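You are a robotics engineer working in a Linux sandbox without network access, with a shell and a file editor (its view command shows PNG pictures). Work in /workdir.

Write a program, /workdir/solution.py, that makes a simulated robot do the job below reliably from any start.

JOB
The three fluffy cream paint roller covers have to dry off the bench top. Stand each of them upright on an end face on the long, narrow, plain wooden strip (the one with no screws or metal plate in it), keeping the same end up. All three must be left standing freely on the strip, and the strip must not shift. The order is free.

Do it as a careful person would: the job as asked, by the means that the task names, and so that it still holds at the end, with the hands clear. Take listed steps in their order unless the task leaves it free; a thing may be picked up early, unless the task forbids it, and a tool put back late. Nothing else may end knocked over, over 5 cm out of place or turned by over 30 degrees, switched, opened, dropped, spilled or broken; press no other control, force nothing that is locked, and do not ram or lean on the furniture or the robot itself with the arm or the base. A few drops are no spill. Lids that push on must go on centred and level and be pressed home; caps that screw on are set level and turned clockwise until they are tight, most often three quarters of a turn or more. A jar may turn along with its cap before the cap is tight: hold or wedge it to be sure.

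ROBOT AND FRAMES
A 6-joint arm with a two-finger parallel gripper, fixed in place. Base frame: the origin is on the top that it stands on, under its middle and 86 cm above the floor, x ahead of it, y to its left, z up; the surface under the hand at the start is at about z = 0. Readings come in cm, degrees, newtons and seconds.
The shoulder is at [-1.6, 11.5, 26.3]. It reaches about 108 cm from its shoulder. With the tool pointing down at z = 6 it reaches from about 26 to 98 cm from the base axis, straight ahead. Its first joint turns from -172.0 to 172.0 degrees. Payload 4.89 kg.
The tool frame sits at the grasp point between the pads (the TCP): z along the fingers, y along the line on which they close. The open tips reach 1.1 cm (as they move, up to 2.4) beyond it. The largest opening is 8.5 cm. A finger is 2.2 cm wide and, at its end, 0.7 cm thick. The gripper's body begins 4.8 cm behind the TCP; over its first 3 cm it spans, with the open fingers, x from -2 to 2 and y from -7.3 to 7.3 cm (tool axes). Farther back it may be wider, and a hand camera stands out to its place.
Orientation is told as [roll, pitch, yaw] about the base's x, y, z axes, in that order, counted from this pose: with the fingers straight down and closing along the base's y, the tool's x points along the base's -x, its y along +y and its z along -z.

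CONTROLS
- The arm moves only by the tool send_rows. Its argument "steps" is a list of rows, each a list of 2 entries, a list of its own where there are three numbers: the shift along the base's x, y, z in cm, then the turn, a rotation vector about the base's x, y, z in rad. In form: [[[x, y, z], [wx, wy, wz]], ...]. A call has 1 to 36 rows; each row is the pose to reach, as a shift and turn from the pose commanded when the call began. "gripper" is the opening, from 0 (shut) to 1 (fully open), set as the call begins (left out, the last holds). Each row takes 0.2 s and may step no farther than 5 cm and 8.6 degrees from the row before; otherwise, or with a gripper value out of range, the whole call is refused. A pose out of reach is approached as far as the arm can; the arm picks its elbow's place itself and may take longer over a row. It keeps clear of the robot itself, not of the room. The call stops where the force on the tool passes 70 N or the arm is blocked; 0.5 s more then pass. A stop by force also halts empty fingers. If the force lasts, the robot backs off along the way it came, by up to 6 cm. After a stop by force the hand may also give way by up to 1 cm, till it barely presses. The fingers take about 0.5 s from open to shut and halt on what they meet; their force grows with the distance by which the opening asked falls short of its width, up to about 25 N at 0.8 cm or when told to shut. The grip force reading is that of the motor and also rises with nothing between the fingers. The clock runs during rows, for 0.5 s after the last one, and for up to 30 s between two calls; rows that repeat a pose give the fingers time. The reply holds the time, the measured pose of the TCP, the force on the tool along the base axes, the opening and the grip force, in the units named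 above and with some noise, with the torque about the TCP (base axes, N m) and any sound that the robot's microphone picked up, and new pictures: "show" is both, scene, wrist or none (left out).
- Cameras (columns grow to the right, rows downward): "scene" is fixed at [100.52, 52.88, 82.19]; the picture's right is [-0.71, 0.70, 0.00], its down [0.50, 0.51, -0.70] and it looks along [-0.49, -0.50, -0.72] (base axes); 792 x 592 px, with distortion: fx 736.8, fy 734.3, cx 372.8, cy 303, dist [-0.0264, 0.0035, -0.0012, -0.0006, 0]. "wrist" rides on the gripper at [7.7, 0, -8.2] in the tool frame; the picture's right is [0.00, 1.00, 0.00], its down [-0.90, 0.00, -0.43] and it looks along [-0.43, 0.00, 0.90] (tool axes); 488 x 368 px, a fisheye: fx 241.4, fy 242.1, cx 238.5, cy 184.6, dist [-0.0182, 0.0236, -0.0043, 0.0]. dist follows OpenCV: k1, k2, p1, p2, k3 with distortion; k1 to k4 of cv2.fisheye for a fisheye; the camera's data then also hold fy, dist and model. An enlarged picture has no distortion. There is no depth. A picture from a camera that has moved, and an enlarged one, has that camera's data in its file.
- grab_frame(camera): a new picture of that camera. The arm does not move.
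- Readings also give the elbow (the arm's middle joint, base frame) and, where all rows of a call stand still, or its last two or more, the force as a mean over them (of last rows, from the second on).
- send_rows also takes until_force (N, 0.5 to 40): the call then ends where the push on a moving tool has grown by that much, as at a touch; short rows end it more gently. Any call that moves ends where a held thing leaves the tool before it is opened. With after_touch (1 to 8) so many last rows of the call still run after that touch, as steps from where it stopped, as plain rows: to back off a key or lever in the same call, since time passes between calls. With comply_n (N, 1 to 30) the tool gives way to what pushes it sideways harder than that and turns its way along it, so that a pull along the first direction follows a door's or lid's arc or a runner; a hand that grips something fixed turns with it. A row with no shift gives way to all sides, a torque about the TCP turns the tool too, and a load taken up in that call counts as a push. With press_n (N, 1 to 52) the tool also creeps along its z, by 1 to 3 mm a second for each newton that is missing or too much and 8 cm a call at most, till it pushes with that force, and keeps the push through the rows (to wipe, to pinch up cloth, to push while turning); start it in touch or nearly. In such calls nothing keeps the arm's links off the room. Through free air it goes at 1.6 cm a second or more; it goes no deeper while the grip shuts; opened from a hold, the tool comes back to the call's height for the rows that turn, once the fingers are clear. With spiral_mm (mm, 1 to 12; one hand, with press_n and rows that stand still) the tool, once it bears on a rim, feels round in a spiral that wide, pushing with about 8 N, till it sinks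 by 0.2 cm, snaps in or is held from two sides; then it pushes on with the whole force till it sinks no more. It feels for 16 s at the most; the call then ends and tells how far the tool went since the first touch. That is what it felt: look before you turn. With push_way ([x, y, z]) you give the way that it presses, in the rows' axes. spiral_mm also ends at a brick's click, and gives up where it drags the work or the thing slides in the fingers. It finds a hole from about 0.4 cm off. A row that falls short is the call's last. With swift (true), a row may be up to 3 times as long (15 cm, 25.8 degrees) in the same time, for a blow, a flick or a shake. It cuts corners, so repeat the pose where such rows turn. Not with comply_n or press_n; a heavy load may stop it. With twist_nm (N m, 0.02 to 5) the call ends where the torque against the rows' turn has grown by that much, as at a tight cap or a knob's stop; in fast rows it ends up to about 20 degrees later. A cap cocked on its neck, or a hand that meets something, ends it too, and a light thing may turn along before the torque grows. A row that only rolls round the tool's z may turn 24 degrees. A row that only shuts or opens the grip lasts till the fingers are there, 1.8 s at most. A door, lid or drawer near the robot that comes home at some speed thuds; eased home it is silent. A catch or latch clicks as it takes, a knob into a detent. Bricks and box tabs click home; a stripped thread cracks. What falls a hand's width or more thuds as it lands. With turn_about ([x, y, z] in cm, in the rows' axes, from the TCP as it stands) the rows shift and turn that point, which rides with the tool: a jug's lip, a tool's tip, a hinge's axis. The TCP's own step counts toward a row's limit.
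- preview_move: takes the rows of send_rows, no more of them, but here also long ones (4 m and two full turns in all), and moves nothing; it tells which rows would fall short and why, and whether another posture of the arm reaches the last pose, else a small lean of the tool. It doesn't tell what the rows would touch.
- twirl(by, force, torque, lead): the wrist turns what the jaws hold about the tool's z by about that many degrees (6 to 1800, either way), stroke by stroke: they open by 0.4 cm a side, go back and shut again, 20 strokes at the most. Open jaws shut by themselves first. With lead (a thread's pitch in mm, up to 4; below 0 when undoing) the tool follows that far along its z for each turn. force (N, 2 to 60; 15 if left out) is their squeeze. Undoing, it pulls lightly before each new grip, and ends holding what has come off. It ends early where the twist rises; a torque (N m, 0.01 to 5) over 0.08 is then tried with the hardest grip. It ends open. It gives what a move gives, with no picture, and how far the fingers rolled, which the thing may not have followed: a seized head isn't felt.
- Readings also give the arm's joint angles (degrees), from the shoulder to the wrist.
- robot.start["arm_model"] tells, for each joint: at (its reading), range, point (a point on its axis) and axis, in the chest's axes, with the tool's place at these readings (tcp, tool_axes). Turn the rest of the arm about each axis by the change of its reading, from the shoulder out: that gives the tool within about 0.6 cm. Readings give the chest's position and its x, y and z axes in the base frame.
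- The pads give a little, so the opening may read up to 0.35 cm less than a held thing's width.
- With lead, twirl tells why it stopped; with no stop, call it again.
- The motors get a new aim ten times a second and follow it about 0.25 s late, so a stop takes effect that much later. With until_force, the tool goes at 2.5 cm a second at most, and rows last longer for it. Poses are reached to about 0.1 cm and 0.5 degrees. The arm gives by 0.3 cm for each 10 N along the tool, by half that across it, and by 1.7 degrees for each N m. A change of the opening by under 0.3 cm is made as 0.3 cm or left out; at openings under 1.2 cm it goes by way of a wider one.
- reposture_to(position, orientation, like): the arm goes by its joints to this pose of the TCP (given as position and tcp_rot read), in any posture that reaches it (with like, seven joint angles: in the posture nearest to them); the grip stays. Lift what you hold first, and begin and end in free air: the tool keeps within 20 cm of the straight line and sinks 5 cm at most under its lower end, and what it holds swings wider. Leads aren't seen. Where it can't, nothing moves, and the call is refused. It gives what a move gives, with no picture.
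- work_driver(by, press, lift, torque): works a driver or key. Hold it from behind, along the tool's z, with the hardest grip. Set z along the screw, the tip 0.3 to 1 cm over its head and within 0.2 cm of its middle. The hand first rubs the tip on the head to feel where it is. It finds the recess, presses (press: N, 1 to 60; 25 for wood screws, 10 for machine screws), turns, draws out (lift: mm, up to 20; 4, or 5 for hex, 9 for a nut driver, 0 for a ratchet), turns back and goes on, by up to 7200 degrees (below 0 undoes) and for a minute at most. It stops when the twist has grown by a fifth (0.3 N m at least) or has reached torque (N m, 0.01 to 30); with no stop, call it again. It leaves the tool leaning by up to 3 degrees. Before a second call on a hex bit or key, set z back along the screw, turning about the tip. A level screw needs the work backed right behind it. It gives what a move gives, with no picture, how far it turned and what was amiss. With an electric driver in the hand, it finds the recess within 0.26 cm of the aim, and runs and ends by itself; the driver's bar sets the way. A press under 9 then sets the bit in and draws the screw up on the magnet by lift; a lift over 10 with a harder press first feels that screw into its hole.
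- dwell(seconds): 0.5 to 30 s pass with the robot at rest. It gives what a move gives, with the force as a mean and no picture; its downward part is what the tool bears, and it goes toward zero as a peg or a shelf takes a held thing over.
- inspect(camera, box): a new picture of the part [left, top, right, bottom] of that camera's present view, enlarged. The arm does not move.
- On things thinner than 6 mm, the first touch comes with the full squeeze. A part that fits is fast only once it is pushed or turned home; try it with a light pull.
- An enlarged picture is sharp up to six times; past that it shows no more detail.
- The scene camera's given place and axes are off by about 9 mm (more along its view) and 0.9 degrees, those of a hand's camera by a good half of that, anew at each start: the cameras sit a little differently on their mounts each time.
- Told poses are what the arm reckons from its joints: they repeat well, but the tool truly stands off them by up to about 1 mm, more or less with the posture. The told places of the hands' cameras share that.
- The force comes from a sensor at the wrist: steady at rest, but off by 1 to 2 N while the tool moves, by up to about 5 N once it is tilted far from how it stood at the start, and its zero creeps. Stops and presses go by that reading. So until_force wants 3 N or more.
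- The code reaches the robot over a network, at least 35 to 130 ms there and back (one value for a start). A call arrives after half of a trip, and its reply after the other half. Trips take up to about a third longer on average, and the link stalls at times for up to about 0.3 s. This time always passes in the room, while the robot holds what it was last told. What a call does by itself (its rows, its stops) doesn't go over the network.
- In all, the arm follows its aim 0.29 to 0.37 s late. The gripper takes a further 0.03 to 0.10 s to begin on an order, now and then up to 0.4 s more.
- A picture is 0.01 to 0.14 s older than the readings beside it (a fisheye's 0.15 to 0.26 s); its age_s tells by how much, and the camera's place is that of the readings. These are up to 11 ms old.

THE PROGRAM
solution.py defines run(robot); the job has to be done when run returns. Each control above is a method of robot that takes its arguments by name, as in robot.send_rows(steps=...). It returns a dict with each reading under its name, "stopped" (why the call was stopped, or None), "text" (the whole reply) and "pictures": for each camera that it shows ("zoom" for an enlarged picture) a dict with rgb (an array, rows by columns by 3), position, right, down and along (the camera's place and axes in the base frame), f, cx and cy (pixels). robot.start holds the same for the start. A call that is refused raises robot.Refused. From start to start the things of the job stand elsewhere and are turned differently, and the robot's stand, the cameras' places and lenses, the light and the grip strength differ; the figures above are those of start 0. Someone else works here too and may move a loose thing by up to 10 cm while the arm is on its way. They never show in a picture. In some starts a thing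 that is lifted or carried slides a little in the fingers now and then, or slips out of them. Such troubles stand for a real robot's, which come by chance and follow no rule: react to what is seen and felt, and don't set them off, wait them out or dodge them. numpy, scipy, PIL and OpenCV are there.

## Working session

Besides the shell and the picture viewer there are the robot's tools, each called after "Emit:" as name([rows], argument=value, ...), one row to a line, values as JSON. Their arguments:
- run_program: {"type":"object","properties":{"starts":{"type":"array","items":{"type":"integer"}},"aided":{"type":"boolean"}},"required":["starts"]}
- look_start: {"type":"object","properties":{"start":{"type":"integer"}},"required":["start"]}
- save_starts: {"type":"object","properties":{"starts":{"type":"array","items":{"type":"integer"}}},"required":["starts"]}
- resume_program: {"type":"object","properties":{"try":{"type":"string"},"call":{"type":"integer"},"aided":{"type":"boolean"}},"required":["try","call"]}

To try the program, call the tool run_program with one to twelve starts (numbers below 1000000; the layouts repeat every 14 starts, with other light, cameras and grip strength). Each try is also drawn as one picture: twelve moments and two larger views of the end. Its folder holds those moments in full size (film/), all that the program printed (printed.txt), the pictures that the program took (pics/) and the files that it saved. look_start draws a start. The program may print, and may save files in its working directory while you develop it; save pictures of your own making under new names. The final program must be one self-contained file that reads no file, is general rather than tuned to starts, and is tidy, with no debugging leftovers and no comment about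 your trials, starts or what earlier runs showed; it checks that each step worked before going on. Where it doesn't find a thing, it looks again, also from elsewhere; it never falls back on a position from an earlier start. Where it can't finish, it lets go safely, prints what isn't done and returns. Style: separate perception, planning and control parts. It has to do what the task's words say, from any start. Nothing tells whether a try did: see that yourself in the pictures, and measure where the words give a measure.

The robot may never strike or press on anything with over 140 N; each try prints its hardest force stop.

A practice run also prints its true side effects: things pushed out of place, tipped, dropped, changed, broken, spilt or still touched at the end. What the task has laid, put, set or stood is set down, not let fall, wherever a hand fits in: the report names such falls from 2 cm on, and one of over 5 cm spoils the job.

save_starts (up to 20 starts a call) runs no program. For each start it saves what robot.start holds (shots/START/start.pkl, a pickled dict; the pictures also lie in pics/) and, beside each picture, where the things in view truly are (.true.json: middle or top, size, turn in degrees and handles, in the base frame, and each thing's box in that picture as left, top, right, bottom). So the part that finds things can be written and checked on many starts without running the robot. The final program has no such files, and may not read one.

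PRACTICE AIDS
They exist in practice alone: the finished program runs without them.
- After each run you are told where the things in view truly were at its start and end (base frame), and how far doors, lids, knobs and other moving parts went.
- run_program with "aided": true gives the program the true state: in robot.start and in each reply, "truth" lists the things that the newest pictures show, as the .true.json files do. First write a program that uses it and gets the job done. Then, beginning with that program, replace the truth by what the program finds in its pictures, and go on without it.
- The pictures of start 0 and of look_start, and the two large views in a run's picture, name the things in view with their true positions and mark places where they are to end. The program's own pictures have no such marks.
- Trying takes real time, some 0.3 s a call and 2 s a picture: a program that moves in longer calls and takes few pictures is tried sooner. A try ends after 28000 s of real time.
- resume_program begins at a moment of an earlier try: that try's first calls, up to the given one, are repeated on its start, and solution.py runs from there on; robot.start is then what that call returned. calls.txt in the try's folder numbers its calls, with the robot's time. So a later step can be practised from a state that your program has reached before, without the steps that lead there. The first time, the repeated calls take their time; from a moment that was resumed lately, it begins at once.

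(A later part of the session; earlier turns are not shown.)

```bash
cd /workdir && cat dev/harness.py dev/summ.py dev/t_show.py dev/t_slip.py; cat runs/008_start5/trace.txt | cut -c1-220
```

```text
import pickle,glob,time,sys,numpy as np,cv2
np.set_printoptions(precision=2,suppress=True,linewidth=200)
def load(*parts):
    ns={'__name__':'solution_dev'}
    import types; m=types.ModuleType('solution_dev'); sys.modules['solution_dev']=m
    exec(compile(''.join(open('/workdir/dev/'+p).read() for p in parts),'sol','exec'),m.__dict__); return m
def truth(r):
    th=r.get('truth') or []
    return [np.array(t['centre'])-[0,0,11.5] for t in th if t['name']=='roller cover'],next((np.array([*t['centre'][:2],t['yaw']]) for t in th if t['name']=='filler strip'),None)
def mkview(S,arm,cams,r,name):
    pose=np.array([*r['position'],r['tcp_rot'][2],-r['tcp_rot'][1]])
    return S.View(cams[name],r['pictures'][name],r,arm.posture(pose)[2][0])
def alltruth(L,i):
    for t,r in L[:i+1][::-1]:
        cov,st=truth(r)
        if len(cov)==3 and st is not None: return cov,st
    return [],None
def draw(S,v,outs,scale=1,cream=False,reach=4):
    im=v.picture['rgb'].copy()
    if cream: im=np.dstack([(v.cream*255).astype(np.uint8)]*3)
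    im=cv2.resize(im,None,fx=scale,fy=scale,interpolation=cv2.INTER_CUBIC)
    for o,is_strip in outs:
        px,n,vis=v.trace(o); e=S.find_edges(v,o,reach,is_strip)
        for p,a,sh,f,q in zip(px.reshape(-1,2),vis.ravel(),e.shown.ravel(),e.found.ravel(),e.pixels.reshape(-1,2)):
            if not np.all(abs(p)<3000): continue
            c=(0,200,0) if f else (255,0,0) if sh else (0,0,255)
            cv2.circle(im,tuple(int(x) for x in (p+.5)*scale),1,c,-1)
    return im
def sheet(ims,path,cols=3):
    h=max(i.shape[0] for i in ims); w=max(i.shape[1] for i in ims); rows=-(-len(ims)//cols)
    out=np.zeros((rows*h,cols*w,3),np.uint8)
    for k,i in enumerate(ims): out[k//cols*h:k//cols*h+i.shape[0],k%cols*w:k%cols*w+i.shape[1]]=i
    cv2.imwrite(path,out[...,::-1])
import os
def calibrated(S,d):
    L=pickle.load(open(d+'/log.pkl','rb')); arm=S.Arm(L[0][1]); cams={n:S.Camera(n) for n in('scene','wrist')}
    if os.path.exists(d+'/cal.pkl'):
        c,s=pickle.load(open(d+'/cal.pkl','rb'))
        for n in cams: cams[n].error,cams[n].bench=c[n]
        return L,arm,cams,S.Strip(*s)
    idx=[i for i,(t,r) in enumerate(L) if t=='survey' and r.get('pictures')]
    rise=[r for tg,r in L if tg=='rise' and r.get('pictures')][0]
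    v0=mkview(S,arm,cams,rise,'scene'); b,sc=S.search_strip(v0)
    views=[v0]+[mkview(S,arm,cams,L[i][1],n) for i in idx for n in L[i][1]['pictures']]
    for v in views: v.learn_bench(b)
    s=S.calibrate(views,b)
    pickle.dump(({n:(c.error,c.bench) for n,c in cams.items()},s.vector),open(d+'/cal.pkl','wb'))
    return L,arm,cams,s
def newlog(S,d):
    L=pickle.load(open(d+'/log.pkl','rb')); arm=S.Arm(L[0][1]); cams={n:S.Camera(n) for n in('scene','wrist')}
    c=[r for t,r in L if t=='cal'][0]
    for n in cams: cams[n].error,cams[n].bench=c['cal'][n]
    return L,arm,cams,S.Strip(*c['strip'])
import sys,glob,re
for d in sorted(glob.glob('/workdir/runs/'+sys.argv[1]+'_start*'),key=lambda d:int(d.split('start')[-1])):
    T=open(d+'/trace.txt').read().split('\n')
    out=[];cur=[]
    for l in T:
        m=re.match(r'\s+hold (\S+) (\S+) (\S+) score (\S+)',l)
        if m: cur.append([float(x) for x in m.groups()]+[l.endswith('True')])
        elif 'withdraw' in l and cur:
            out.append('d %.1f>%.1f sl %d..%d sc %.2f n%d%s'%(cur[0][0],min(c[0] for c in cur),min(c[2] for c in cur),max(c[2] for c in cur),min(c[3] for c in cur),len(cur),'' if all(c[4] for c in cur) else ' STRIP?%d'%sum(not c[4] for c in cur))); cur=[]
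    print(d.split('_')[-1],' | '.join(out),'obsF',sum('observe False' in l for l in T),'surv',sum('    survey' in l for l in T),'stops',[l.split()[0] for l in T if 'stopped' in l and 'set_down' not in l],'THUD' if any('THUD' in l for l in T) else '', 'findcov' if any('find_covers' in l for l in T) else '')
from harness import *
S=load('p0_head.py','p1_perc.py')
L,arm,cams,strip=newlog(S,sys.argv[1]); ims=[]
for i in map(int,sys.argv[2:]):
    cov,st=alltruth(L,i)
    for n in('scene','wrist'):
        v=mkview(S,arm,cams,L[i][1],n)
        print(i,n,[np.round(S.cover_evidence(v,S.standing_outlines(v.eye,c),.5),2).ravel().tolist() for c in cov])
        for cr in(0,1):
            im=draw(S,v,[(S.strip_outline(strip),True)]+[(S.standing_outlines(v.eye,c)[0],False) for c in cov],1,cr)
            ims.append(cv2.resize(im,(560,420),interpolation=cv2.INTER_AREA))
sheet(ims,'../m_a.png',4 if len(ims)>4 else 2)
from harness import *
S=load('p0_head.py','p1_perc.py')
ims=[]
for d,i0,i1,hold in (('008_start5',10,13,S.Hold(3.03,-.51,35)),('008_start9',10,12,S.Hold(2.9,-.24,45))):
    L,arm,cams,strip=newlog(S,'../runs/'+d)
    w0=mkview(S,arm,cams,L[i0][1],'wrist'); w=mkview(S,arm,cams,L[i1][1],'wrist'); sc=mkview(S,arm,cams,L[i1][1],'scene')
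    W=S.HoldWatch(w0,hold); tops,axes=W.locate(w,W.holds); cen=tops-11.5*axes[:,:,2]
    n=(W.mottling(w,tops,axes)@W.nap).reshape(len(W.SLIDES),-1)
    ev=[np.subtract(*S.cover_evidence(v,S.cover_outlines(v.eye,cen,axes,w.opening/2),s)).reshape(n.shape) for v,s in((w,.2),(sc,.6))]
    print(d,L[i0][0]); print(W.SLIDES[16:]); 
    for a in(n,*ev): print(a.max(1)[16:]); print(W.PIVOTS[a.argmax(1)][16:])
    c=min(truth(L[i1][1])[0],key=lambda c:S.gap(c,w.tcp)); print('true depth',c[2]+23-w.tcp[2])
    h,_=W.look(w,sc); t,a=W.locate(w,[h]); o=lambda v:[(S.cover_outlines(v.eye,t-11.5*a[:,:,2],a,w.opening/2)[0],False)]
    p=sc.project(w.tcp-[0,0,10])[0].astype(int); im=draw(S,sc,o(sc),2); y,x=max(2*p[1]-184,0),max(2*p[0]-244,0)
    ims+=[w0.picture['rgb'],draw(S,w,o(w)),im[y:y+368,x:x+488]]
sheet(ims,'../m_a.png',3)
1   2.10 [52.87, 16.9, 39.99] [0.0, -0.1, 0.0] 8.51   [(107.5,-0.9,11.5,0),(82.9,3.4,11.5,0),(39.1,3.8,11.5,0)]
2 find_strip/survey  9.50 [75.19, -16.11, 40.0] [0.0, 0.1, -87.8] 8.51   [(107.5,-0.9,11.5,0),(82.9,3.4,11.5,0),(39.1,3.8,11.5,0)]
3 find_strip/survey  14.10 [62.52, -8.82, 40.03] [0.2, 0.1, 1.8] 8.51   [(107.5,-0.9,11.5,0),(82.9,3.4,11.5,0),(39.1,3.8,11.5,0)]
4 find_strip/survey  18.90 [50.61, -1.51, 39.97] [-0.3, -0.3, 91.7] 8.51   [(107.5,-0.9,11.5,0),(82.9,3.4,11.5,0),(39.1,3.8,11.5,0)]
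    survey True [61.19 -8.65  2.11] [83.04  3.68  0.  ] [107.67  -0.56   0.  ] [39.08  3.78  0.  ]
6 approach  26.90 [100.44, -0.56, 30.01] [0.0, -35.1, 0.0] 8.51   [(107.5,-0.9,11.5,0),(82.9,3.4,11.5,0),(39.1,3.8,11.5,0)]
    observe True True [83.04  3.68  0.  ] [107.84  -0.92   0.  ] [39.08  3.78  0.  ]
7 approach  29.60 [103.5, -0.87, 26.03] [0.0, -34.9, -0.4] 8.51   [(107.5,-0.9,11.5,0),(82.9,3.4,11.5,0),(39.1,3.8,11.5,0)]
    observe True True [83.04  3.68  0.  ] [107.91  -0.91   0.  ] [39.08  3.78  0.  ]
8 approach  32.60 [107.92, -0.93, 19.71] [0.0, -34.9, -0.4] 8.51   [(107.5,-0.9,11.5,0),(82.9,3.4,11.5,0),(39.1,3.8,11.5,0)]
    observe True True [83.04  3.68  0.  ] [107.41  -0.87   0.  ] [39.08  3.78  0.  ]
9 grip  34.70 [107.87, -0.93, 20.11] [-0.3, -35.2, -0.3] 2.75   [(107.6,-0.9,11.5,1),(82.9,3.4,11.5,0),(39.1,3.8,11.5,0)]
10 grip  36.40 [107.92, -0.98, 20.12] [-0.1, -35.1, 0.1] 2.72   [(107.7,-1.0,11.5,1),(82.9,3.4,11.5,0),(39.1,3.8,11.5,0)]
11 carry  38.60 [107.9, -0.92, 22.95] [0.1, -34.7, 0.0] 2.72   [(107.6,-0.9,14.3,1),(82.9,3.4,11.5,0),(39.1,3.8,11.5,0)]
    hold 2.88 -0.51 34 score 1.06 foot [107.64  -0.92   2.83] stays True
12 carry  41.10 [105.34, -1.77, 23.28] [0.1, -33.8, 0.0] 2.72   [(104.9,-1.7,14.7,2),(82.9,3.4,11.5,0),(39.1,3.8,11.5,0)]
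    hold 3.03 -0.51 33 score 1.03 foot [105.11  -1.77   3.3 ] stays True
13 carry  43.60 [102.77, -2.67, 23.18] [0.0, -33.2, 1.0] 2.69   [(102.3,-2.8,11.7,4),(82.9,3.4,11.5,0),(39.1,3.8,11.5,0)]
    hold -0.72 -0.51 33 score 0.54 foot [102.35  -2.68  -0.54] stays True
14 carry/set_down  45.30 [102.76, -2.64, 23.95] [0.0, -33.2, 0.5] 2.69   [(102.3,-2.7,12.4,4),(82.9,3.4,11.5,0),(39.1,3.8,11.5,0)]
15 carry/set_down  47.40 [102.9, -2.72, 23.18] [0.0, -33.2, 0.5] 2.69 stopped in row 7: the force on the tool changed by as much a  [(102.5,-2.8,11.7,4),(82.9,3.4,11.5,0),(39.1,3.8,11.5,0)]
    hold 0.78 -0.51 31 score 0.53 foot [103.25  -2.72   0.96] stays True
16 carry/set_down  49.20 [102.88, -2.67, 23.14] [0.1, -30.8, 0.4] 2.69   [(102.0,-2.7,11.6,1),(82.9,3.4,11.5,0),(39.1,3.8,11.5,0)]
17 carry/set_down  50.70 [102.88, -2.67, 23.04] [0.1, -30.8, 0.4] 2.69 stopped in row 4: the force on the tool changed by as much a  [(102.0,-2.7,11.6,1),(82.9,3.4,11.5,0),(39.1,3.8,11.5,0)]
    hold 0.78 -0.51 32 score 0.49 foot [101.91  -2.68   0.84] stays True
18 carry/set_down  52.40 [102.81, -2.68, 23.1] [0.1, -31.8, 1.0] 2.69   [(102.0,-2.7,11.6,2),(82.9,3.4,11.5,0),(39.1,3.8,11.5,0)]
19 carry/set_down  53.80 [102.81, -2.66, 23.1] [0.0, -31.8, 0.8] 2.69 stopped in row 4: the force on the tool changed by as much a  [(102.0,-2.7,11.6,2),(82.9,3.4,11.5,0),(39.1,3.8,11.5,0)]
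    hold -0.72 -0.51 33 score 0.54 foot [101.81  -2.67  -0.6 ] stays True
20 carry/set_down  55.50 [102.79, -2.66, 23.95] [-0.1, -33.0, 0.8] 2.69   [(102.2,-2.7,12.4,3),(82.9,3.4,11.5,0),(39.1,3.8,11.5,0)]
21 carry/set_down  57.60 [102.88, -2.65, 23.14] [-0.2, -33.0, 0.3] 2.69 stopped in row 7: the force on the tool changed by as much a  [(102.3,-2.8,11.6,3),(82.9,3.4,11.5,0),(39.1,3.8,11.5,0)]
    hold 0.78 -0.51 32 score 0.53 foot [102.76  -2.65   0.91] stays True
22 withdraw/grip  59.60 [102.87, -2.66, 23.13] [0.4, -33.2, 0.0] 8.51   [(102.8,-2.8,11.5,0),(82.9,3.4,11.5,0),(39.1,3.8,11.5,0)]
23 withdraw/grip  61.30 [102.88, -2.65, 23.12] [-0.2, -33.0, 0.3] 8.51   [(102.9,-2.8,11.5,0),(82.9,3.4,11.5,0),(39.1,3.8,11.5,0)]
24 withdraw  64.90 [96.51, -2.69, 33.02] [-0.2, -33.0, 0.3] 8.51   [(102.9,-2.8,11.5,0),(82.9,3.4,11.5,0),(39.1,3.8,11.5,0)]
    observe True True [83.04  3.68  0.  ] [39.08  3.78  0.  ] [102.9   -2.73   0.  ]
25 approach  67.60 [97.93, -2.56, 29.98] [0.2, -25.2, -1.6] 8.51   [(102.9,-2.8,11.5,0),(82.9,3.4,11.5,0),(39.1,3.8,11.5,0)]
    observe True True [83.04  3.68  0.  ] [39.08  3.78  0.  ] [103.07  -2.76   0.  ]
26 approach  70.10 [100.09, -2.75, 26.02] [0.2, -25.1, -1.6] 8.51   [(102.9,-2.8,11.5,0),(82.9,3.4,11.5,0),(39.1,3.8,11.5,0)]
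    observe True True [83.04  3.68  0.  ] [39.08  3.78  0.  ] [103.31  -2.83   0.  ]
27 approach  73.20 [103.38, -2.74, 19.52] [-0.3, -24.9, -1.3] 8.51   [(102.9,-2.8,11.5,0),(82.9,3.4,11.5,0),(39.1,3.8,11.5,0)]
    observe True True [83.04  3.68  0.  ] [39.08  3.78  0.  ] [102.96  -2.76   0.  ]
28 grip  75.00 [103.37, -2.71, 19.97] [0.0, -25.0, -1.5] 2.88   [(102.8,-2.8,11.5,0),(82.9,3.4,11.5,0),(39.1,3.8,11.5,0)]
29 grip  76.70 [103.33, -2.71, 19.99] [0.0, -25.2, -1.5] 2.72   [(102.8,-2.8,11.5,0),(82.9,3.4,11.5,0),(39.1,3.8,11.5,0)]
30 carry  79.50 [103.41, -2.73, 22.74] [0.2, -24.7, -1.6] 2.72   [(102.8,-2.8,14.2,1),(82.9,3.4,11.5,0),(39.1,3.8,11.5,0)]
    hold 3.01 -0.42 25 score 1.28 foot [102.89  -2.72   2.75] stays True
31 carry  82.00 [100.41, -3.54, 23.2] [-0.5, -24.9, -0.8] 2.72   [(99.9,-3.7,14.7,1),(82.9,3.4,11.5,0),(39.1,3.8,11.5,0)]
    hold 3.01 -0.42 25 score 1.31 foot [99.96 -3.53  3.21] stays True
32 carry  84.60 [97.53, -4.38, 23.15] [0.4, -24.9, -0.6] 2.72   [(97.0,-4.5,14.6,1),(82.9,3.4,11.5,0),(39.1,3.8,11.5,0)]
    hold 3.01 -0.42 25 score 1.26 foot [97.08 -4.38  3.16] stays True
33 carry  87.20 [94.86, -5.12, 23.17] [-0.2, -25.1, 0.6] 2.72   [(94.3,-5.3,14.7,1),(82.9,3.4,11.5,0),(39.1,3.8,11.5,0)]
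    hold 3.01 -0.42 25 score 1.27 foot [94.48 -5.12  3.18] stays True
34 carry  89.20 [93.76, -5.43, 23.23] [-0.2, -25.1, 0.6] 2.72   [(93.2,-5.6,14.7,1),(82.9,3.4,11.5,0),(39.1,3.8,11.5,0)]
    hold 3.01 -0.42 24 score 1.22 foot [93.72 -5.43  3.24] stays True
35 carry  91.30 [93.02, -5.81, 23.2] [0.4, -24.1, 0.3] 2.72   [(92.4,-5.9,14.4,1),(82.9,3.4,11.5,0),(39.1,3.8,11.5,0)]
    hold 2.71 -0.42 24 score 1.11 foot [92.64 -5.81  2.91] stays True
36 carry  93.60 [91.86, -6.06, 23.44] [0.0, -24.0, 1.0] 2.72   [(91.2,-6.2,14.7,1),(82.9,3.4,11.5,0),(39.1,3.8,11.5,0)]
    hold 2.71 -0.42 24 score 1.14 foot [91.44 -6.07  3.15] stays True
37 carry  96.10 [88.99, -6.87, 23.54] [0.2, -23.7, 1.4] 2.72   [(88.3,-7.0,14.8,1),(82.9,3.4,11.5,0),(39.1,3.8,11.5,0)]
    hold 2.71 -0.42 24 score 1.21 foot [88.46 -6.88  3.25] stays True
38 carry  98.70 [86.01, -7.57, 23.49] [-0.6, -24.0, 2.2] 2.72   [(85.4,-7.8,14.7,1),(82.9,3.4,11.5,0),(39.1,3.8,11.5,0)]
    hold 2.71 -0.42 24 score 1.16 foot [85.59 -7.59  3.2 ] stays True
39 carry  100.80 [85.52, -7.78, 23.52] [-0.1, -24.3, 2.0] 2.72   [(84.9,-7.9,14.8,1),(82.9,3.4,11.5,0),(39.1,3.8,11.5,0)]
    hold 2.71 -0.42 24 score 1.16 foot [85.21 -7.79  3.23] stays True
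40 carry/set_down  102.50 [85.66, -7.74, 23.48] [0.6, -24.1, 1.7] 2.72   [(85.0,-7.8,14.7,1),(82.9,3.4,11.5,0),(39.1,3.8,11.5,0)]
41 carry/set_down  104.70 [85.56, -7.74, 22.32] [-0.2, -23.7, 2.1] 2.72 stopped in row 8: the force on the tool changed by as much a  [(84.9,-7.9,13.6,1),(82.9,3.4,11.5,0),(39.1,3.8,11.5,0)]
    hold 2.71 -0.42 24 score 1.14 foot [85.03 -7.76  2.03] stays True
42 withdraw/grip  106.60 [85.55, -7.72, 22.31] [-0.2, -23.7, 2.2] 8.48   [(84.7,-7.8,13.5,1),(82.9,3.4,11.5,0),(39.1,3.8,11.5,0)]
43 withdraw/grip  108.30 [85.54, -7.76, 22.29] [0.3, -23.9, 2.5] 8.48   [(84.7,-8.0,13.5,1),(82.9,3.4,11.5,0),(39.1,3.8,11.5,0)]
44 withdraw  111.80 [80.83, -8.02, 32.95] [-0.1, -23.7, 2.3] 8.48   [(84.7,-8.0,13.5,1),(82.9,3.4,11.5,0),(39.1,3.8,11.5,0)]
    observe True True [82.93  3.62  0.  ] [39.08  3.78  0.  ] [84.88 -7.93  2.  ]
45 approach  115.70 [82.94, 3.69, 30.03] [0.1, -0.1, -42.2] 8.48   [(84.7,-8.0,13.5,1),(82.9,3.4,11.5,0),(39.1,3.8,11.5,0)]
    observe True True [82.92  3.42  0.  ] [39.08  3.78  0.  ] [84.95 -8.15  2.  ]
46 approach  118.10 [82.91, 3.36, 26.05] [0.1, -0.1, -42.2] 8.48   [(84.7,-8.0,13.5,1),(82.9,3.4,11.5,0),(39.1,3.8,11.5,0)]
    observe True True [82.95  3.38  0.  ] [39.08  3.78  0.  ] [84.95 -8.15  2.  ]
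47 approach  121.00 [82.95, 3.37, 19.28] [0.0, 0.0, -42.7] 8.48   [(84.7,-8.0,13.5,1),(82.9,3.4,11.5,0),(39.1,3.8,11.5,0)]
    observe True True [82.95  3.38  0.  ] [39.08  3.78  0.  ] [84.95 -8.15  2.  ]
48 grip  123.30 [83.02, 3.45, 19.89] [-0.2, -0.2, -42.7] 2.75   [(84.7,-8.0,13.5,1),(82.9,3.4,11.5,0),(39.1,3.8,11.5,0)]
49 grip  125.10 [83.02, 3.44, 19.9] [-0.2, -0.2, -42.7] 2.72   [(84.7,-8.0,13.5,1),(82.9,3.4,11.5,0),(39.1,3.8,11.5,0)]
50 carry  127.20 [83.02, 3.32, 22.45] [0.3, 0.4, -42.7] 2.72   [(84.7,-8.0,13.5,1),(82.9,3.4,14.1,1),(39.1,3.8,11.5,0)]
    hold 3.10 -0.00 0 score 1.22 foot [82.92  3.42  2.55] stays True
51 carry  129.80 [80.62, 1.49, 23.15] [-0.1, -0.3, -35.3] 2.72   [(84.7,-8.0,13.5,1),(80.5,1.5,14.8,0),(39.1,3.8,11.5,0)]
    hold 3.10 -0.00 0 score 1.20 foot [80.7   1.43  3.25] stays True
52 carry  132.30 [78.46, -0.52, 23.05] [0.0, 0.3, -27.8] 2.72   [(84.7,-8.0,13.5,1),(78.3,-0.5,14.7,1),(39.1,3.8,11.5,0)]
    hold 3.10 -0.00 0 score 1.13 foot [78.37 -0.47  3.15] stays True
53 carry  134.70 [76.97, -1.64, 23.11] [0.1, 0.0, -23.2] 2.72   [(84.7,-8.0,13.5,1),(76.8,-1.6,14.7,0),(39.1,3.8,11.5,0)]
    hold 3.10 -0.00 0 score 1.12 foot [76.97 -1.64  3.21] stays True
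54 carry  137.00 [75.63, -2.83, 23.09] [0.1, 0.0, -19.0] 2.72   [(84.7,-8.0,13.5,1),(75.5,-2.8,14.7,0),(39.1,3.8,11.5,0)]
    hold 3.10 -0.00 0 score 1.14 foot [75.63 -2.83  3.19] stays True
55 carry  139.40 [74.25, -4.01, 23.09] [-0.2, 0.0, -14.5] 2.72   [(84.7,-8.0,13.5,1),(74.1,-4.1,14.7,0),(39.1,3.8,11.5,0)]
    hold 3.10 -0.00 0 score 1.15 foot [74.25 -4.01  3.19] stays True
56 carry  141.90 [71.95, -5.96, 23.16] [0.0, -0.1, -7.0] 2.72   [(84.7,-8.0,13.5,1),(71.8,-6.0,14.8,0),(39.1,3.8,11.5,0)]
    hold 3.10 -0.00 0 score 1.17 foot [71.98 -5.96  3.26] stays True
57 carry  144.50 [69.72, -7.85, 23.13] [0.1, -0.2, 0.3] 2.72   [(84.7,-8.0,13.5,1),(69.6,-7.9,14.7,0),(39.1,3.8,11.5,0)]
    hold 3.10 -0.00 0 score 1.19 foot [69.79 -7.85  3.23] stays True
58 carry  146.60 [69.2, -8.37, 23.04] [-0.1, 0.4, 2.4] 2.72   [(84.7,-8.0,13.5,1),(69.0,-8.4,14.6,1),(39.1,3.8,11.5,0)]
    hold 3.10 -0.00 0 score 1.19 foot [69.06 -8.38  3.14] stays True
59 carry/set_down  148.40 [69.18, -8.36, 23.02] [0.1, -0.3, 1.9] 2.72   [(84.7,-8.0,13.5,1),(69.1,-8.4,14.6,0),(39.1,3.8,11.5,0)]
60 carry/set_down  150.60 [69.2, -8.33, 21.9] [0.1, -0.2, 2.0] 2.72 stopped in row 8: the force on the tool changed by as much a  [(84.5,-8.0,13.5,1),(69.1,-8.4,13.5,0),(39.1,3.8,11.5,0)]
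    hold 3.10 -0.00 0 score 1.13 foot [69.27 -8.33  2.  ] stays True
61 withdraw/grip  152.50 [69.2, -8.31, 21.88] [-0.4, 0.1, 2.0] 8.51   [(84.6,-7.9,13.5,0),(69.0,-8.3,13.5,0),(39.1,3.8,11.5,0)]
62 withdraw/grip  154.20 [69.19, -8.32, 21.89] [0.1, -0.2, 2.0] 8.51   [(84.6,-7.9,13.5,0),(69.0,-8.3,13.5,0),(39.1,3.8,11.5,0)]
63 withdraw  157.80 [69.14, -8.28, 33.0] [0.1, -0.2, 2.0] 8.51   [(84.6,-7.9,13.5,0),(69.0,-8.3,13.5,0),(39.1,3.8,11.5,0)]
    observe True True [39.08  3.78  0.  ] [84.94 -7.84  2.  ] [69.02 -8.3   2.  ]
64 approach  161.90 [39.09, 3.73, 29.99] [0.0, 0.3, 6.7] 8.51   [(84.6,-7.9,13.5,0),(69.0,-8.3,13.5,0),(39.1,3.8,11.5,0)]
    observe True True [39.13  3.81  0.  ] [84.94 -7.84  2.  ] [69.02 -8.3   2.  ]
65 approach  164.30 [39.13, 3.82, 26.0] [0.0, 0.3, 6.7] 8.51   [(84.6,-7.9,13.5,0),(69.0,-8.3,13.5,0),(39.1,3.8,11.5,0)]
    observe True True [39.18  3.81  0.  ] [84.94 -7.84  2.  ] [69.02 -8.3   2.  ]
66 approach  167.20 [39.2, 3.82, 19.29] [0.2, -0.4, 6.7] 8.51   [(84.6,-7.9,13.5,0),(69.0,-8.3,13.5,0),(39.1,3.8,11.5,0)]
    observe True True [39.25  3.76  0.  ] [84.94 -7.84  2.  ] [69.02 -8.3   2.  ]
67 grip  169.20 [39.23, 3.77, 19.83] [-0.3, -0.6, 6.5] 2.88   [(84.6,-7.9,13.5,0),(69.0,-8.3,13.5,0),(39.1,3.7,11.5,0)]
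68 grip  171.10 [39.22, 3.77, 19.84] [-0.2, -0.6, 6.2] 2.75   [(84.6,-7.9,13.5,0),(69.0,-8.3,13.5,0),(39.1,3.7,11.5,0)]
69 carry  173.30 [39.34, 3.79, 22.55] [0.3, 0.0, 6.7] 2.75   [(84.6,-7.9,13.5,0),(69.0,-8.3,13.5,0),(39.2,3.8,14.2,1)]
    hold 3.16 0.04 0 score 1.18 foot [39.38  3.79  2.71] stays True
70 carry  175.80 [39.34, 0.79, 22.99] [0.1, 0.1, 5.2] 2.75   [(84.6,-7.9,13.5,0),(69.0,-8.3,13.5,0),(39.1,0.8,14.6,1)]
    hold 3.01 0.04 0 score 1.16 foot [39.35  0.79  3.  ] stays True
71 carry  178.30 [39.29, -2.17, 23.19] [-0.2, 0.4, 4.3] 2.75   
    hold 3.16 0.04 0 score 1.16 foot [39.19 -2.18  3.35] stays True
72 carry  180.60 [39.13, -3.42, 23.06] [0.0, -0.4, 3.8] 2.75   
    hold 3.16 0.04 0 score 1.13 foot [39.31 -3.41  3.22] stays True
73 carry  182.90 [39.22, -4.58, 23.07] [0.2, 0.1, 3.8] 2.75   
    hold 3.16 0.04 0 score 1.14 foot [39.23 -4.58  3.23] stays True
74 carry  185.30 [39.19, -5.81, 23.02] [-0.2, 0.3, 3.3] 2.75   
    hold 3.16 0.04 0 score 1.18 foot [39.13 -5.81  3.18] stays True
75 carry  187.80 [39.12, -8.79, 23.08] [0.1, -0.4, 2.2] 2.75   
    hold 3.01 0.04 0 score 1.20 foot [39.3  -8.78  3.09] stays True
76 carry  190.00 [39.21, -9.52, 23.11] [-0.1, 0.2, 2.2] 2.75   
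    hold 3.16 0.04 0 score 1.27 foot [39.18 -9.52  3.27] stays True
77 carry/set_down  191.80 [39.19, -9.39, 23.16] [0.3, 0.0, 1.7] 2.75   
78 carry/set_down  193.90 [39.16, -9.48, 21.86] [-0.4, -0.2, 2.2] 2.75 stopped in row 8: the force on the tool changed by as much a  
    hold 3.16 0.04 0 score 1.21 foot [39.27 -9.48  2.02] stays True
79 withdraw/grip  195.90 [39.14, -9.46, 21.84] [0.4, 0.0, 2.2] 8.48   
80 withdraw/grip  197.60 [39.14, -9.44, 21.84] [-0.3, -0.2, 2.2] 8.48   
81 withdraw  201.20 [39.07, -9.38, 33.07] [0.4, 0.0, 2.2] 8.48   
    observe True True [84.94 -7.84  2.  ] [69.02 -8.3   2.  ] [38.94 -9.61  2.  ]
82 confirm  206.10 [73.5, -15.98, 39.91] [-0.4, 0.0, -87.8] 8.48   [(84.6,-7.9,13.5,0),(69.0,-8.3,13.5,0),(38.9,-9.6,13.5,0)]
    observe True True [84.61 -7.79  2.  ] [69.08 -8.28  2.  ] [38.94 -9.61  2.  ]
```

View /workdir/start0/pics/000_scene.png

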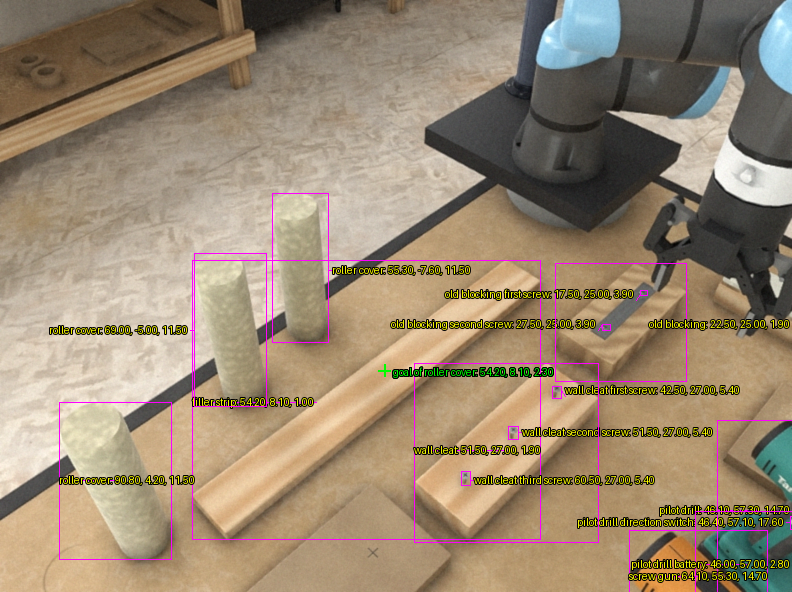

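```bash
cd /workdir && cat runs/008_start3/trace.txt | cut -c1-200 | head -30; grep -n "grip" runs/008_start19/trace.txt | cut -c1-200 | head -12; cat runs/008_start9/trace.txt | cut -c1-200 | grep -n -B1 "observe" | head -60
```

```text
1   2.20 [38.09, -35.98, 39.98] [0.0, 0.0, 0.0] 8.50   [(104.5,-8.4,11.5,0),(50.3,6.9,11.5,0),(31.8,6.7,11.5,0)]
2 find_strip/survey  9.70 [76.96, -18.21, 39.99] [-0.2, -0.1, -90.0] 8.50   [(104.5,-8.4,11.5,0),(50.3,6.9,11.5,0),(31.8,6.7,11.5,0)]
3 find_strip/survey  14.60 [64.7, -10.53, 40.05] [0.0, 0.3, -0.2] 8.50   [(104.5,-8.4,11.5,0),(50.3,6.9,11.5,0),(31.8,6.7,11.5,0)]
4 find_strip/survey  19.40 [53.01, -2.78, 39.96] [-0.1, -0.2, 90.0] 8.50   [(104.5,-8.4,11.5,0),(50.3,6.9,11.5,0),(31.8,6.7,11.5,0)]
    survey True [65.37 -9.97  0.08] [104.51  -8.33   0.  ] [50.18  7.    0.  ] [31.65  6.81  0.  ]
6 approach  26.60 [99.68, -7.89, 30.03] [0.2, -25.0, -4.8] 8.50   [(104.5,-8.4,11.5,0),(50.3,6.9,11.5,0),(31.8,6.7,11.5,0)]
    observe True True [104.54  -8.45   0.  ] [50.18  7.    0.  ] [31.65  6.81  0.  ]
7 approach  29.10 [101.5, -8.23, 25.97] [0.2, -25.0, -4.8] 8.50   [(104.5,-8.4,11.5,0),(50.3,6.9,11.5,0),(31.8,6.7,11.5,0)]
    observe True True [104.66  -8.52   0.  ] [50.18  7.    0.  ] [31.65  6.81  0.  ]
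8 approach  32.30 [104.68, -8.51, 19.56] [-0.3, -25.1, -4.6] 8.50   [(104.5,-8.4,11.5,0),(50.3,6.9,11.5,0),(31.8,6.7,11.5,0)]
    observe True True [104.56  -8.49   0.  ] [50.18  7.    0.  ] [50.16  6.96  0.  ]
9 grip  34.20 [104.65, -8.46, 20.0] [0.0, -25.3, -4.7] 2.76   [(104.6,-8.4,11.5,1),(50.3,6.9,11.5,0),(31.8,6.7,11.5,0)]
10 grip  36.00 [104.63, -8.45, 20.0] [0.0, -25.4, -4.7] 2.69   [(104.6,-8.4,11.5,1),(50.3,6.9,11.5,0),(31.8,6.7,11.5,0)]
11 carry  38.20 [104.78, -8.49, 22.73] [-0.1, -24.7, -4.7] 2.69   [(104.7,-8.4,14.3,1),(50.3,6.9,11.5,0),(31.8,6.7,11.5,0)]
    hold 3.00 -0.12 24 score 1.30 foot [104.9   -8.5    2.73] stays True
12 carry  40.80 [102.05, -8.81, 23.28] [0.2, -23.9, -3.7] 2.69   [(101.8,-8.7,14.8,2),(50.3,6.9,11.5,0),(31.8,6.7,11.5,0)]
    hold 3.00 -0.12 24 score 1.30 foot [101.9   -8.8    3.28] stays True
13 carry  43.40 [99.06, -9.1, 23.17] [0.2, -23.9, -3.2] 2.69   [(98.8,-9.0,14.7,2),(50.3,6.9,11.5,0),(31.8,6.7,11.5,0)]
    hold 3.00 -0.12 24 score 1.27 foot [98.91 -9.09  3.17] stays True
14 carry  45.70 [97.8, -9.15, 23.21] [-0.4, -24.1, -2.5] 2.69   [(97.6,-9.1,14.7,2),(50.3,6.9,11.5,0),(31.8,6.7,11.5,0)]
    hold 3.00 -0.12 24 score 1.30 foot [97.72 -9.15  3.21] stays True
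15 carry  47.90 [96.68, -9.24, 23.19] [0.1, -24.0, -1.7] 2.69   [(96.5,-9.2,14.7,2),(50.3,6.9,11.5,0),(31.8,6.7,11.5,0)]
    hold 3.00 -0.12 24 score 1.25 foot [96.56 -9.24  3.19] stays True
16 carry  50.30 [95.49, -9.39, 23.16] [0.1, -24.0, -1.7] 2.69   [(95.3,-9.3,14.7,2),(50.3,6.9,11.5,0),(31.8,6.7,11.5,0)]
    hold 3.00 -0.12 24 score 1.25 foot [95.37 -9.39  3.16] stays True
17 carry  52.90 [92.51, -9.67, 23.25] [0.1, -24.1, -1.2] 2.69   [(92.3,-9.6,14.8,2),(50.3,6.9,11.5,0),(31.8,6.7,11.5,0)]
    hold 3.00 -0.12 24 score 1.21 foot [92.43 -9.67  3.25] stays True
18 carry  55.50 [89.57, -9.91, 23.18] [-0.1, -23.7, -0.1] 2.69   [(89.3,-9.9,14.7,2),(50.3,6.9,11.5,0),(31.8,6.7,11.5,0)]
    hold 3.00 -0.12 25 score 1.17 foot [89.   -9.91  3.19] stays True
19 carry  57.50 [89.47, -9.94, 23.23] [-0.2, -25.1, 0.3] 2.69   [(89.4,-9.9,14.8,1),(50.3,6.9,11.5,0),(31.8,6.7,11.5,0)]
12:9 grip  36.00 [107.65, -0.92, 20.12] [0.1, -35.1, -0.5] 2.81   [(107.6,-0.9,11.5,1),(82.9,3.4,11.5,0),(39.1,3.8,11.5,0)]
13:10 grip  37.70 [107.66, -0.89, 20.13] [0.0, -35.1, -0.4] 2.81   [(107.6,-0.9,11.5,1),(82.9,3.4,11.5,0),(39.1,3.8,11.5,0)]
41:25 withdraw/grip  71.80 [85.3, -8.01, 22.17] [0.0, -34.1, 1.6] 8.51   [(84.7,-8.1,13.5,1),(82.9,3.4,11.5,0),(39.1,3.8,11.5,0)]
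42:26 withdraw/grip  73.50 [85.3, -8.01, 22.17] [0.0, -34.1, 1.6] 8.51   [(84.8,-7.8,13.5,1),(82.9,3.4,11.5,0),(39.1,3.8,11.5,0)]
51:31 grip  88.40 [83.01, 3.29, 19.62] [-0.1, -0.4, -42.4] 3.53   [(84.9,-7.9,13.5,1),(82.9,3.4,11.5,0),(39.1,3.8,11.5,0)]
52:32 grip  90.10 [83.02, 3.35, 19.68] [-0.2, -0.5, -42.4] 2.81   [(84.9,-7.9,13.5,1),(83.0,3.4,11.5,0),(39.1,3.8,11.5,0)]
74:44 withdraw/grip  117.60 [69.13, -8.46, 21.67] [0.2, 0.1, 1.5] 8.51   [(84.8,-7.9,13.5,0),(68.9,-8.5,13.5,0),(39.1,3.8,11.5,0)]
75:45 withdraw/grip  119.30 [69.14, -8.45, 21.67] [0.2, 0.1, 1.5] 8.51   [(84.8,-7.9,13.5,0),(68.9,-8.5,13.5,0),(39.1,3.8,11.5,0)]
84:50 grip  133.30 [39.31, 3.8, 19.35] [-0.2, -0.1, 6.9] 6.17 stopped in row 1: the force on the tool passed its limit at   [(84.8,-7.9,13.5,0),(68.9,-8.5,13.5,0),(39.1,3.9,11.5,0)]
85:51 grip  135.10 [39.33, 3.79, 19.41] [-0.2, -0.2, 6.8] 6.17   [(84.8,-7.9,13.5,0),(68.9,-8.5,13.5,0),(39.1,3.9,11.5,0)]
86:52 withdraw/grip  136.60 [39.32, 3.81, 19.41] [-0.2, -0.1, 6.9] 8.51   [(84.8,-7.9,13.5,0),(68.9,-8.5,13.5,0),(39.1,3.9,11.5,0)]
87:53 withdraw/grip  138.30 [39.31, 3.8, 19.4] [0.2, -0.4, 6.9] 8.51   [(84.8,-7.9,13.5,0),(68.9,-8.5,13.5,0),(39.1,3.9,11.5,0)]
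6-6 approach  26.90 [100.26, -2.5, 29.99] [0.0, -45.3, 15.7] 8.53   [(110.1,0.3,11.5,0),(79.8,6.1,11.5,0),(37.0,10.0,11.5,0)]
7:    observe True True [110.27   0.36   0.  ] [36.86 10.    0.  ] [79.8   6.02  0.  ]
8-7 approach  29.60 [104.28, -1.19, 25.99] [-0.1, -44.8, 15.1] 8.53   [(110.1,0.3,11.5,0),(79.8,6.1,11.5,0),(37.0,10.0,11.5,0)]
9:    observe True True [110.23   0.33   0.  ] [36.86 10.    0.  ] [79.8   6.02  0.  ]
10-8 approach  32.80 [110.26, 0.28, 19.76] [0.1, -45.1, 15.0] 8.53   [(110.1,0.3,11.5,0),(79.8,6.1,11.5,0),(37.0,10.0,11.5,0)]
11:    observe True True [110.     0.34   0.  ] [36.86 10.    0.  ] [79.8   6.02  0.  ]
--
32-23 withdraw  64.00 [98.84, -4.55, 33.03] [-0.1, -46.0, 11.5] 8.53   [(108.7,-2.6,11.5,0),(79.8,6.1,11.5,0),(37.0,10.0,11.5,0)]
33:    observe True True [36.86 10.    0.  ] [79.8   6.02  0.  ] [108.74  -2.55   0.  ]
34-24 approach  66.70 [100.18, -2.33, 30.01] [0.1, -40.2, -1.2] 8.53   [(108.7,-2.6,11.5,0),(79.8,6.1,11.5,0),(37.0,10.0,11.5,0)]
35:    observe True True [36.86 10.    0.  ] [79.8   6.02  0.  ] [108.92  -2.54   0.  ]
36-25 approach  69.40 [103.66, -2.36, 25.97] [0.1, -40.1, -1.7] 8.53   [(108.7,-2.6,11.5,0),(79.8,6.1,11.5,0),(37.0,10.0,11.5,0)]
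37:    observe True True [36.86 10.    0.  ] [79.8   6.02  0.  ] [109.25  -2.61   0.  ]
38-26 approach  72.60 [109.23, -2.62, 19.76] [0.1, -39.9, -1.3] 8.53   [(108.7,-2.6,11.5,0),(79.8,6.1,11.5,0),(37.0,10.0,11.5,0)]
39:    observe True True [36.86 10.    0.  ] [79.8   6.02  0.  ] [108.68  -2.47   0.  ]
--
61-40 withdraw  103.20 [95.48, -13.12, 33.01] [0.0, -40.0, -0.1] 8.48   [(104.1,-13.1,13.5,0),(79.8,6.1,11.5,0)]
62:    observe True True [36.86 10.    0.  ] [79.8   6.02  0.  ] [104.12 -13.08   2.  ]
63-41 approach  107.00 [79.78, 5.97, 30.01] [0.4, -0.4, 4.5] 8.48   [(104.1,-13.1,13.5,0),(79.8,6.1,11.5,0),(37.0,10.0,11.5,0)]
64:    observe True True [36.86 10.    0.  ] [79.74  6.11  0.  ] [104.12 -13.08   2.  ]
65-42 approach  109.40 [79.73, 6.14, 26.03] [0.2, 0.1, 5.0] 8.48   [(104.1,-13.1,13.5,0),(79.8,6.1,11.5,0),(37.0,10.0,11.5,0)]
66:    observe True True [36.86 10.    0.  ] [79.79  6.13  0.  ] [104.12 -13.08   2.  ]
67-43 approach  112.20 [79.81, 6.11, 19.3] [-0.3, 0.0, 4.5] 8.48   [(104.1,-13.1,13.5,0),(79.8,6.1,11.5,0),(37.0,10.0,11.5,0)]
68:    observe True True [36.86 10.    0.  ] [79.82  6.16  0.  ] [104.12 -13.08   2.  ]
--
96-60 withdraw  151.00 [80.18, -13.17, 33.05] [-0.4, 0.8, 0.1] 8.48   [(104.1,-13.1,13.5,0),(79.5,-13.0,13.5,0),(37.0,10.0,11.5,0)]
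97:    observe False True [35.2  11.83  0.  ] [104.12 -13.08   2.  ] [ 79.34 -12.85   2.  ]
98-61 approach  156.50 [35.22, 11.82, 29.95] [0.2, 0.5, 21.9] 8.48   [(104.1,-13.1,13.5,0),(79.5,-13.0,13.5,0),(37.0,10.0,11.5,0)]
99:    observe False True [36.93 10.01  0.  ] [104.12 -13.08   2.  ] [ 79.34 -12.85   2.  ]
100-62 withdraw  158.70 [35.24, 11.85, 32.98] [0.2, 0.5, 21.9] 8.48   [(104.1,-13.1,13.5,0),(79.5,-13.0,13.5,0),(37.0,10.0,11.5,0)]
101:    observe True True [36.94  9.98  0.  ] [104.12 -13.08   2.  ] [ 79.34 -12.85   2.  ]
102-63 approach  160.90 [36.94, 9.93, 30.05] [-0.3, -0.1, 17.8] 8.48   [(104.1,-13.1,13.5,0),(79.5,-13.0,13.5,0),(37.0,10.0,11.5,0)]
103:    observe True True [36.95 10.02  0.  ] [104.12 -13.08   2.  ] [ 79.34 -12.85   2.  ]
104-64 approach  163.30 [36.98, 10.06, 25.97] [-0.3, -0.1, 17.8] 8.48   [(104.1,-13.1,13.5,0),(79.5,-13.0,13.5,0),(37.0,10.0,11.5,0)]
105:    observe True True [36.98 10.05  0.  ] [104.12 -13.08   2.  ] [ 79.34 -12.85   2.  ]
106-65 approach  166.20 [36.95, 10.01, 19.35] [0.2, 0.0, 17.8] 8.48   [(104.1,-13.1,13.5,0),(79.5,-13.0,13.5,0),(37.0,10.0,11.5,0)]
107:    observe True True [37.04 10.09  0.  ] [104.12 -13.08   2.  ] [ 79.34 -12.85   2.  ]
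--
141-85 withdraw  212.10 [56.09, -13.11, 32.98] [0.2, 1.2, -0.2] 8.53   
142:    observe True True [104.12 -13.08   2.  ] [ 79.34 -12.85   2.  ] [ 55.49 -12.87   2.  ]
143-86 confirm  216.70 [80.13, -19.07, 40.05] [-0.2, -0.4, -89.9] 8.53   [(104.1,-13.1,13.5,0),(79.5,-13.0,13.5,0),(55.6,-13.0,13.5,0)]
144:    observe True True [104.22 -13.19   2.  ] [ 79.34 -12.85   2.  ] [ 55.61 -12.95   2.  ]
```

```bash
cd /workdir/dev && python t_show.py ../runs/008_start3 8 && cp ../m_a.png ../m_b.png && python t_show.py ../runs/008_start9 60
```

```text
8 scene [[0.38999998569488525, 0.25], [0.5199999809265137, 0.44999998807907104], [0.15000000596046448, 0.5099999904632568]]
8 wrist [[0.6100000143051147, 0.20999999344348907], [0.0, 0.0], [0.0, 0.0]]
60 scene [[0.7799999713897705, 0.2199999988079071], [0.6299999952316284, 0.25999999046325684], [0.46000000834465027, 0.20999999344348907]]
60 wrist [[0.5799999833106995, 0.23000000417232513], [0.800000011920929, 0.20000000298023224], [0.0, 0.0]]
```

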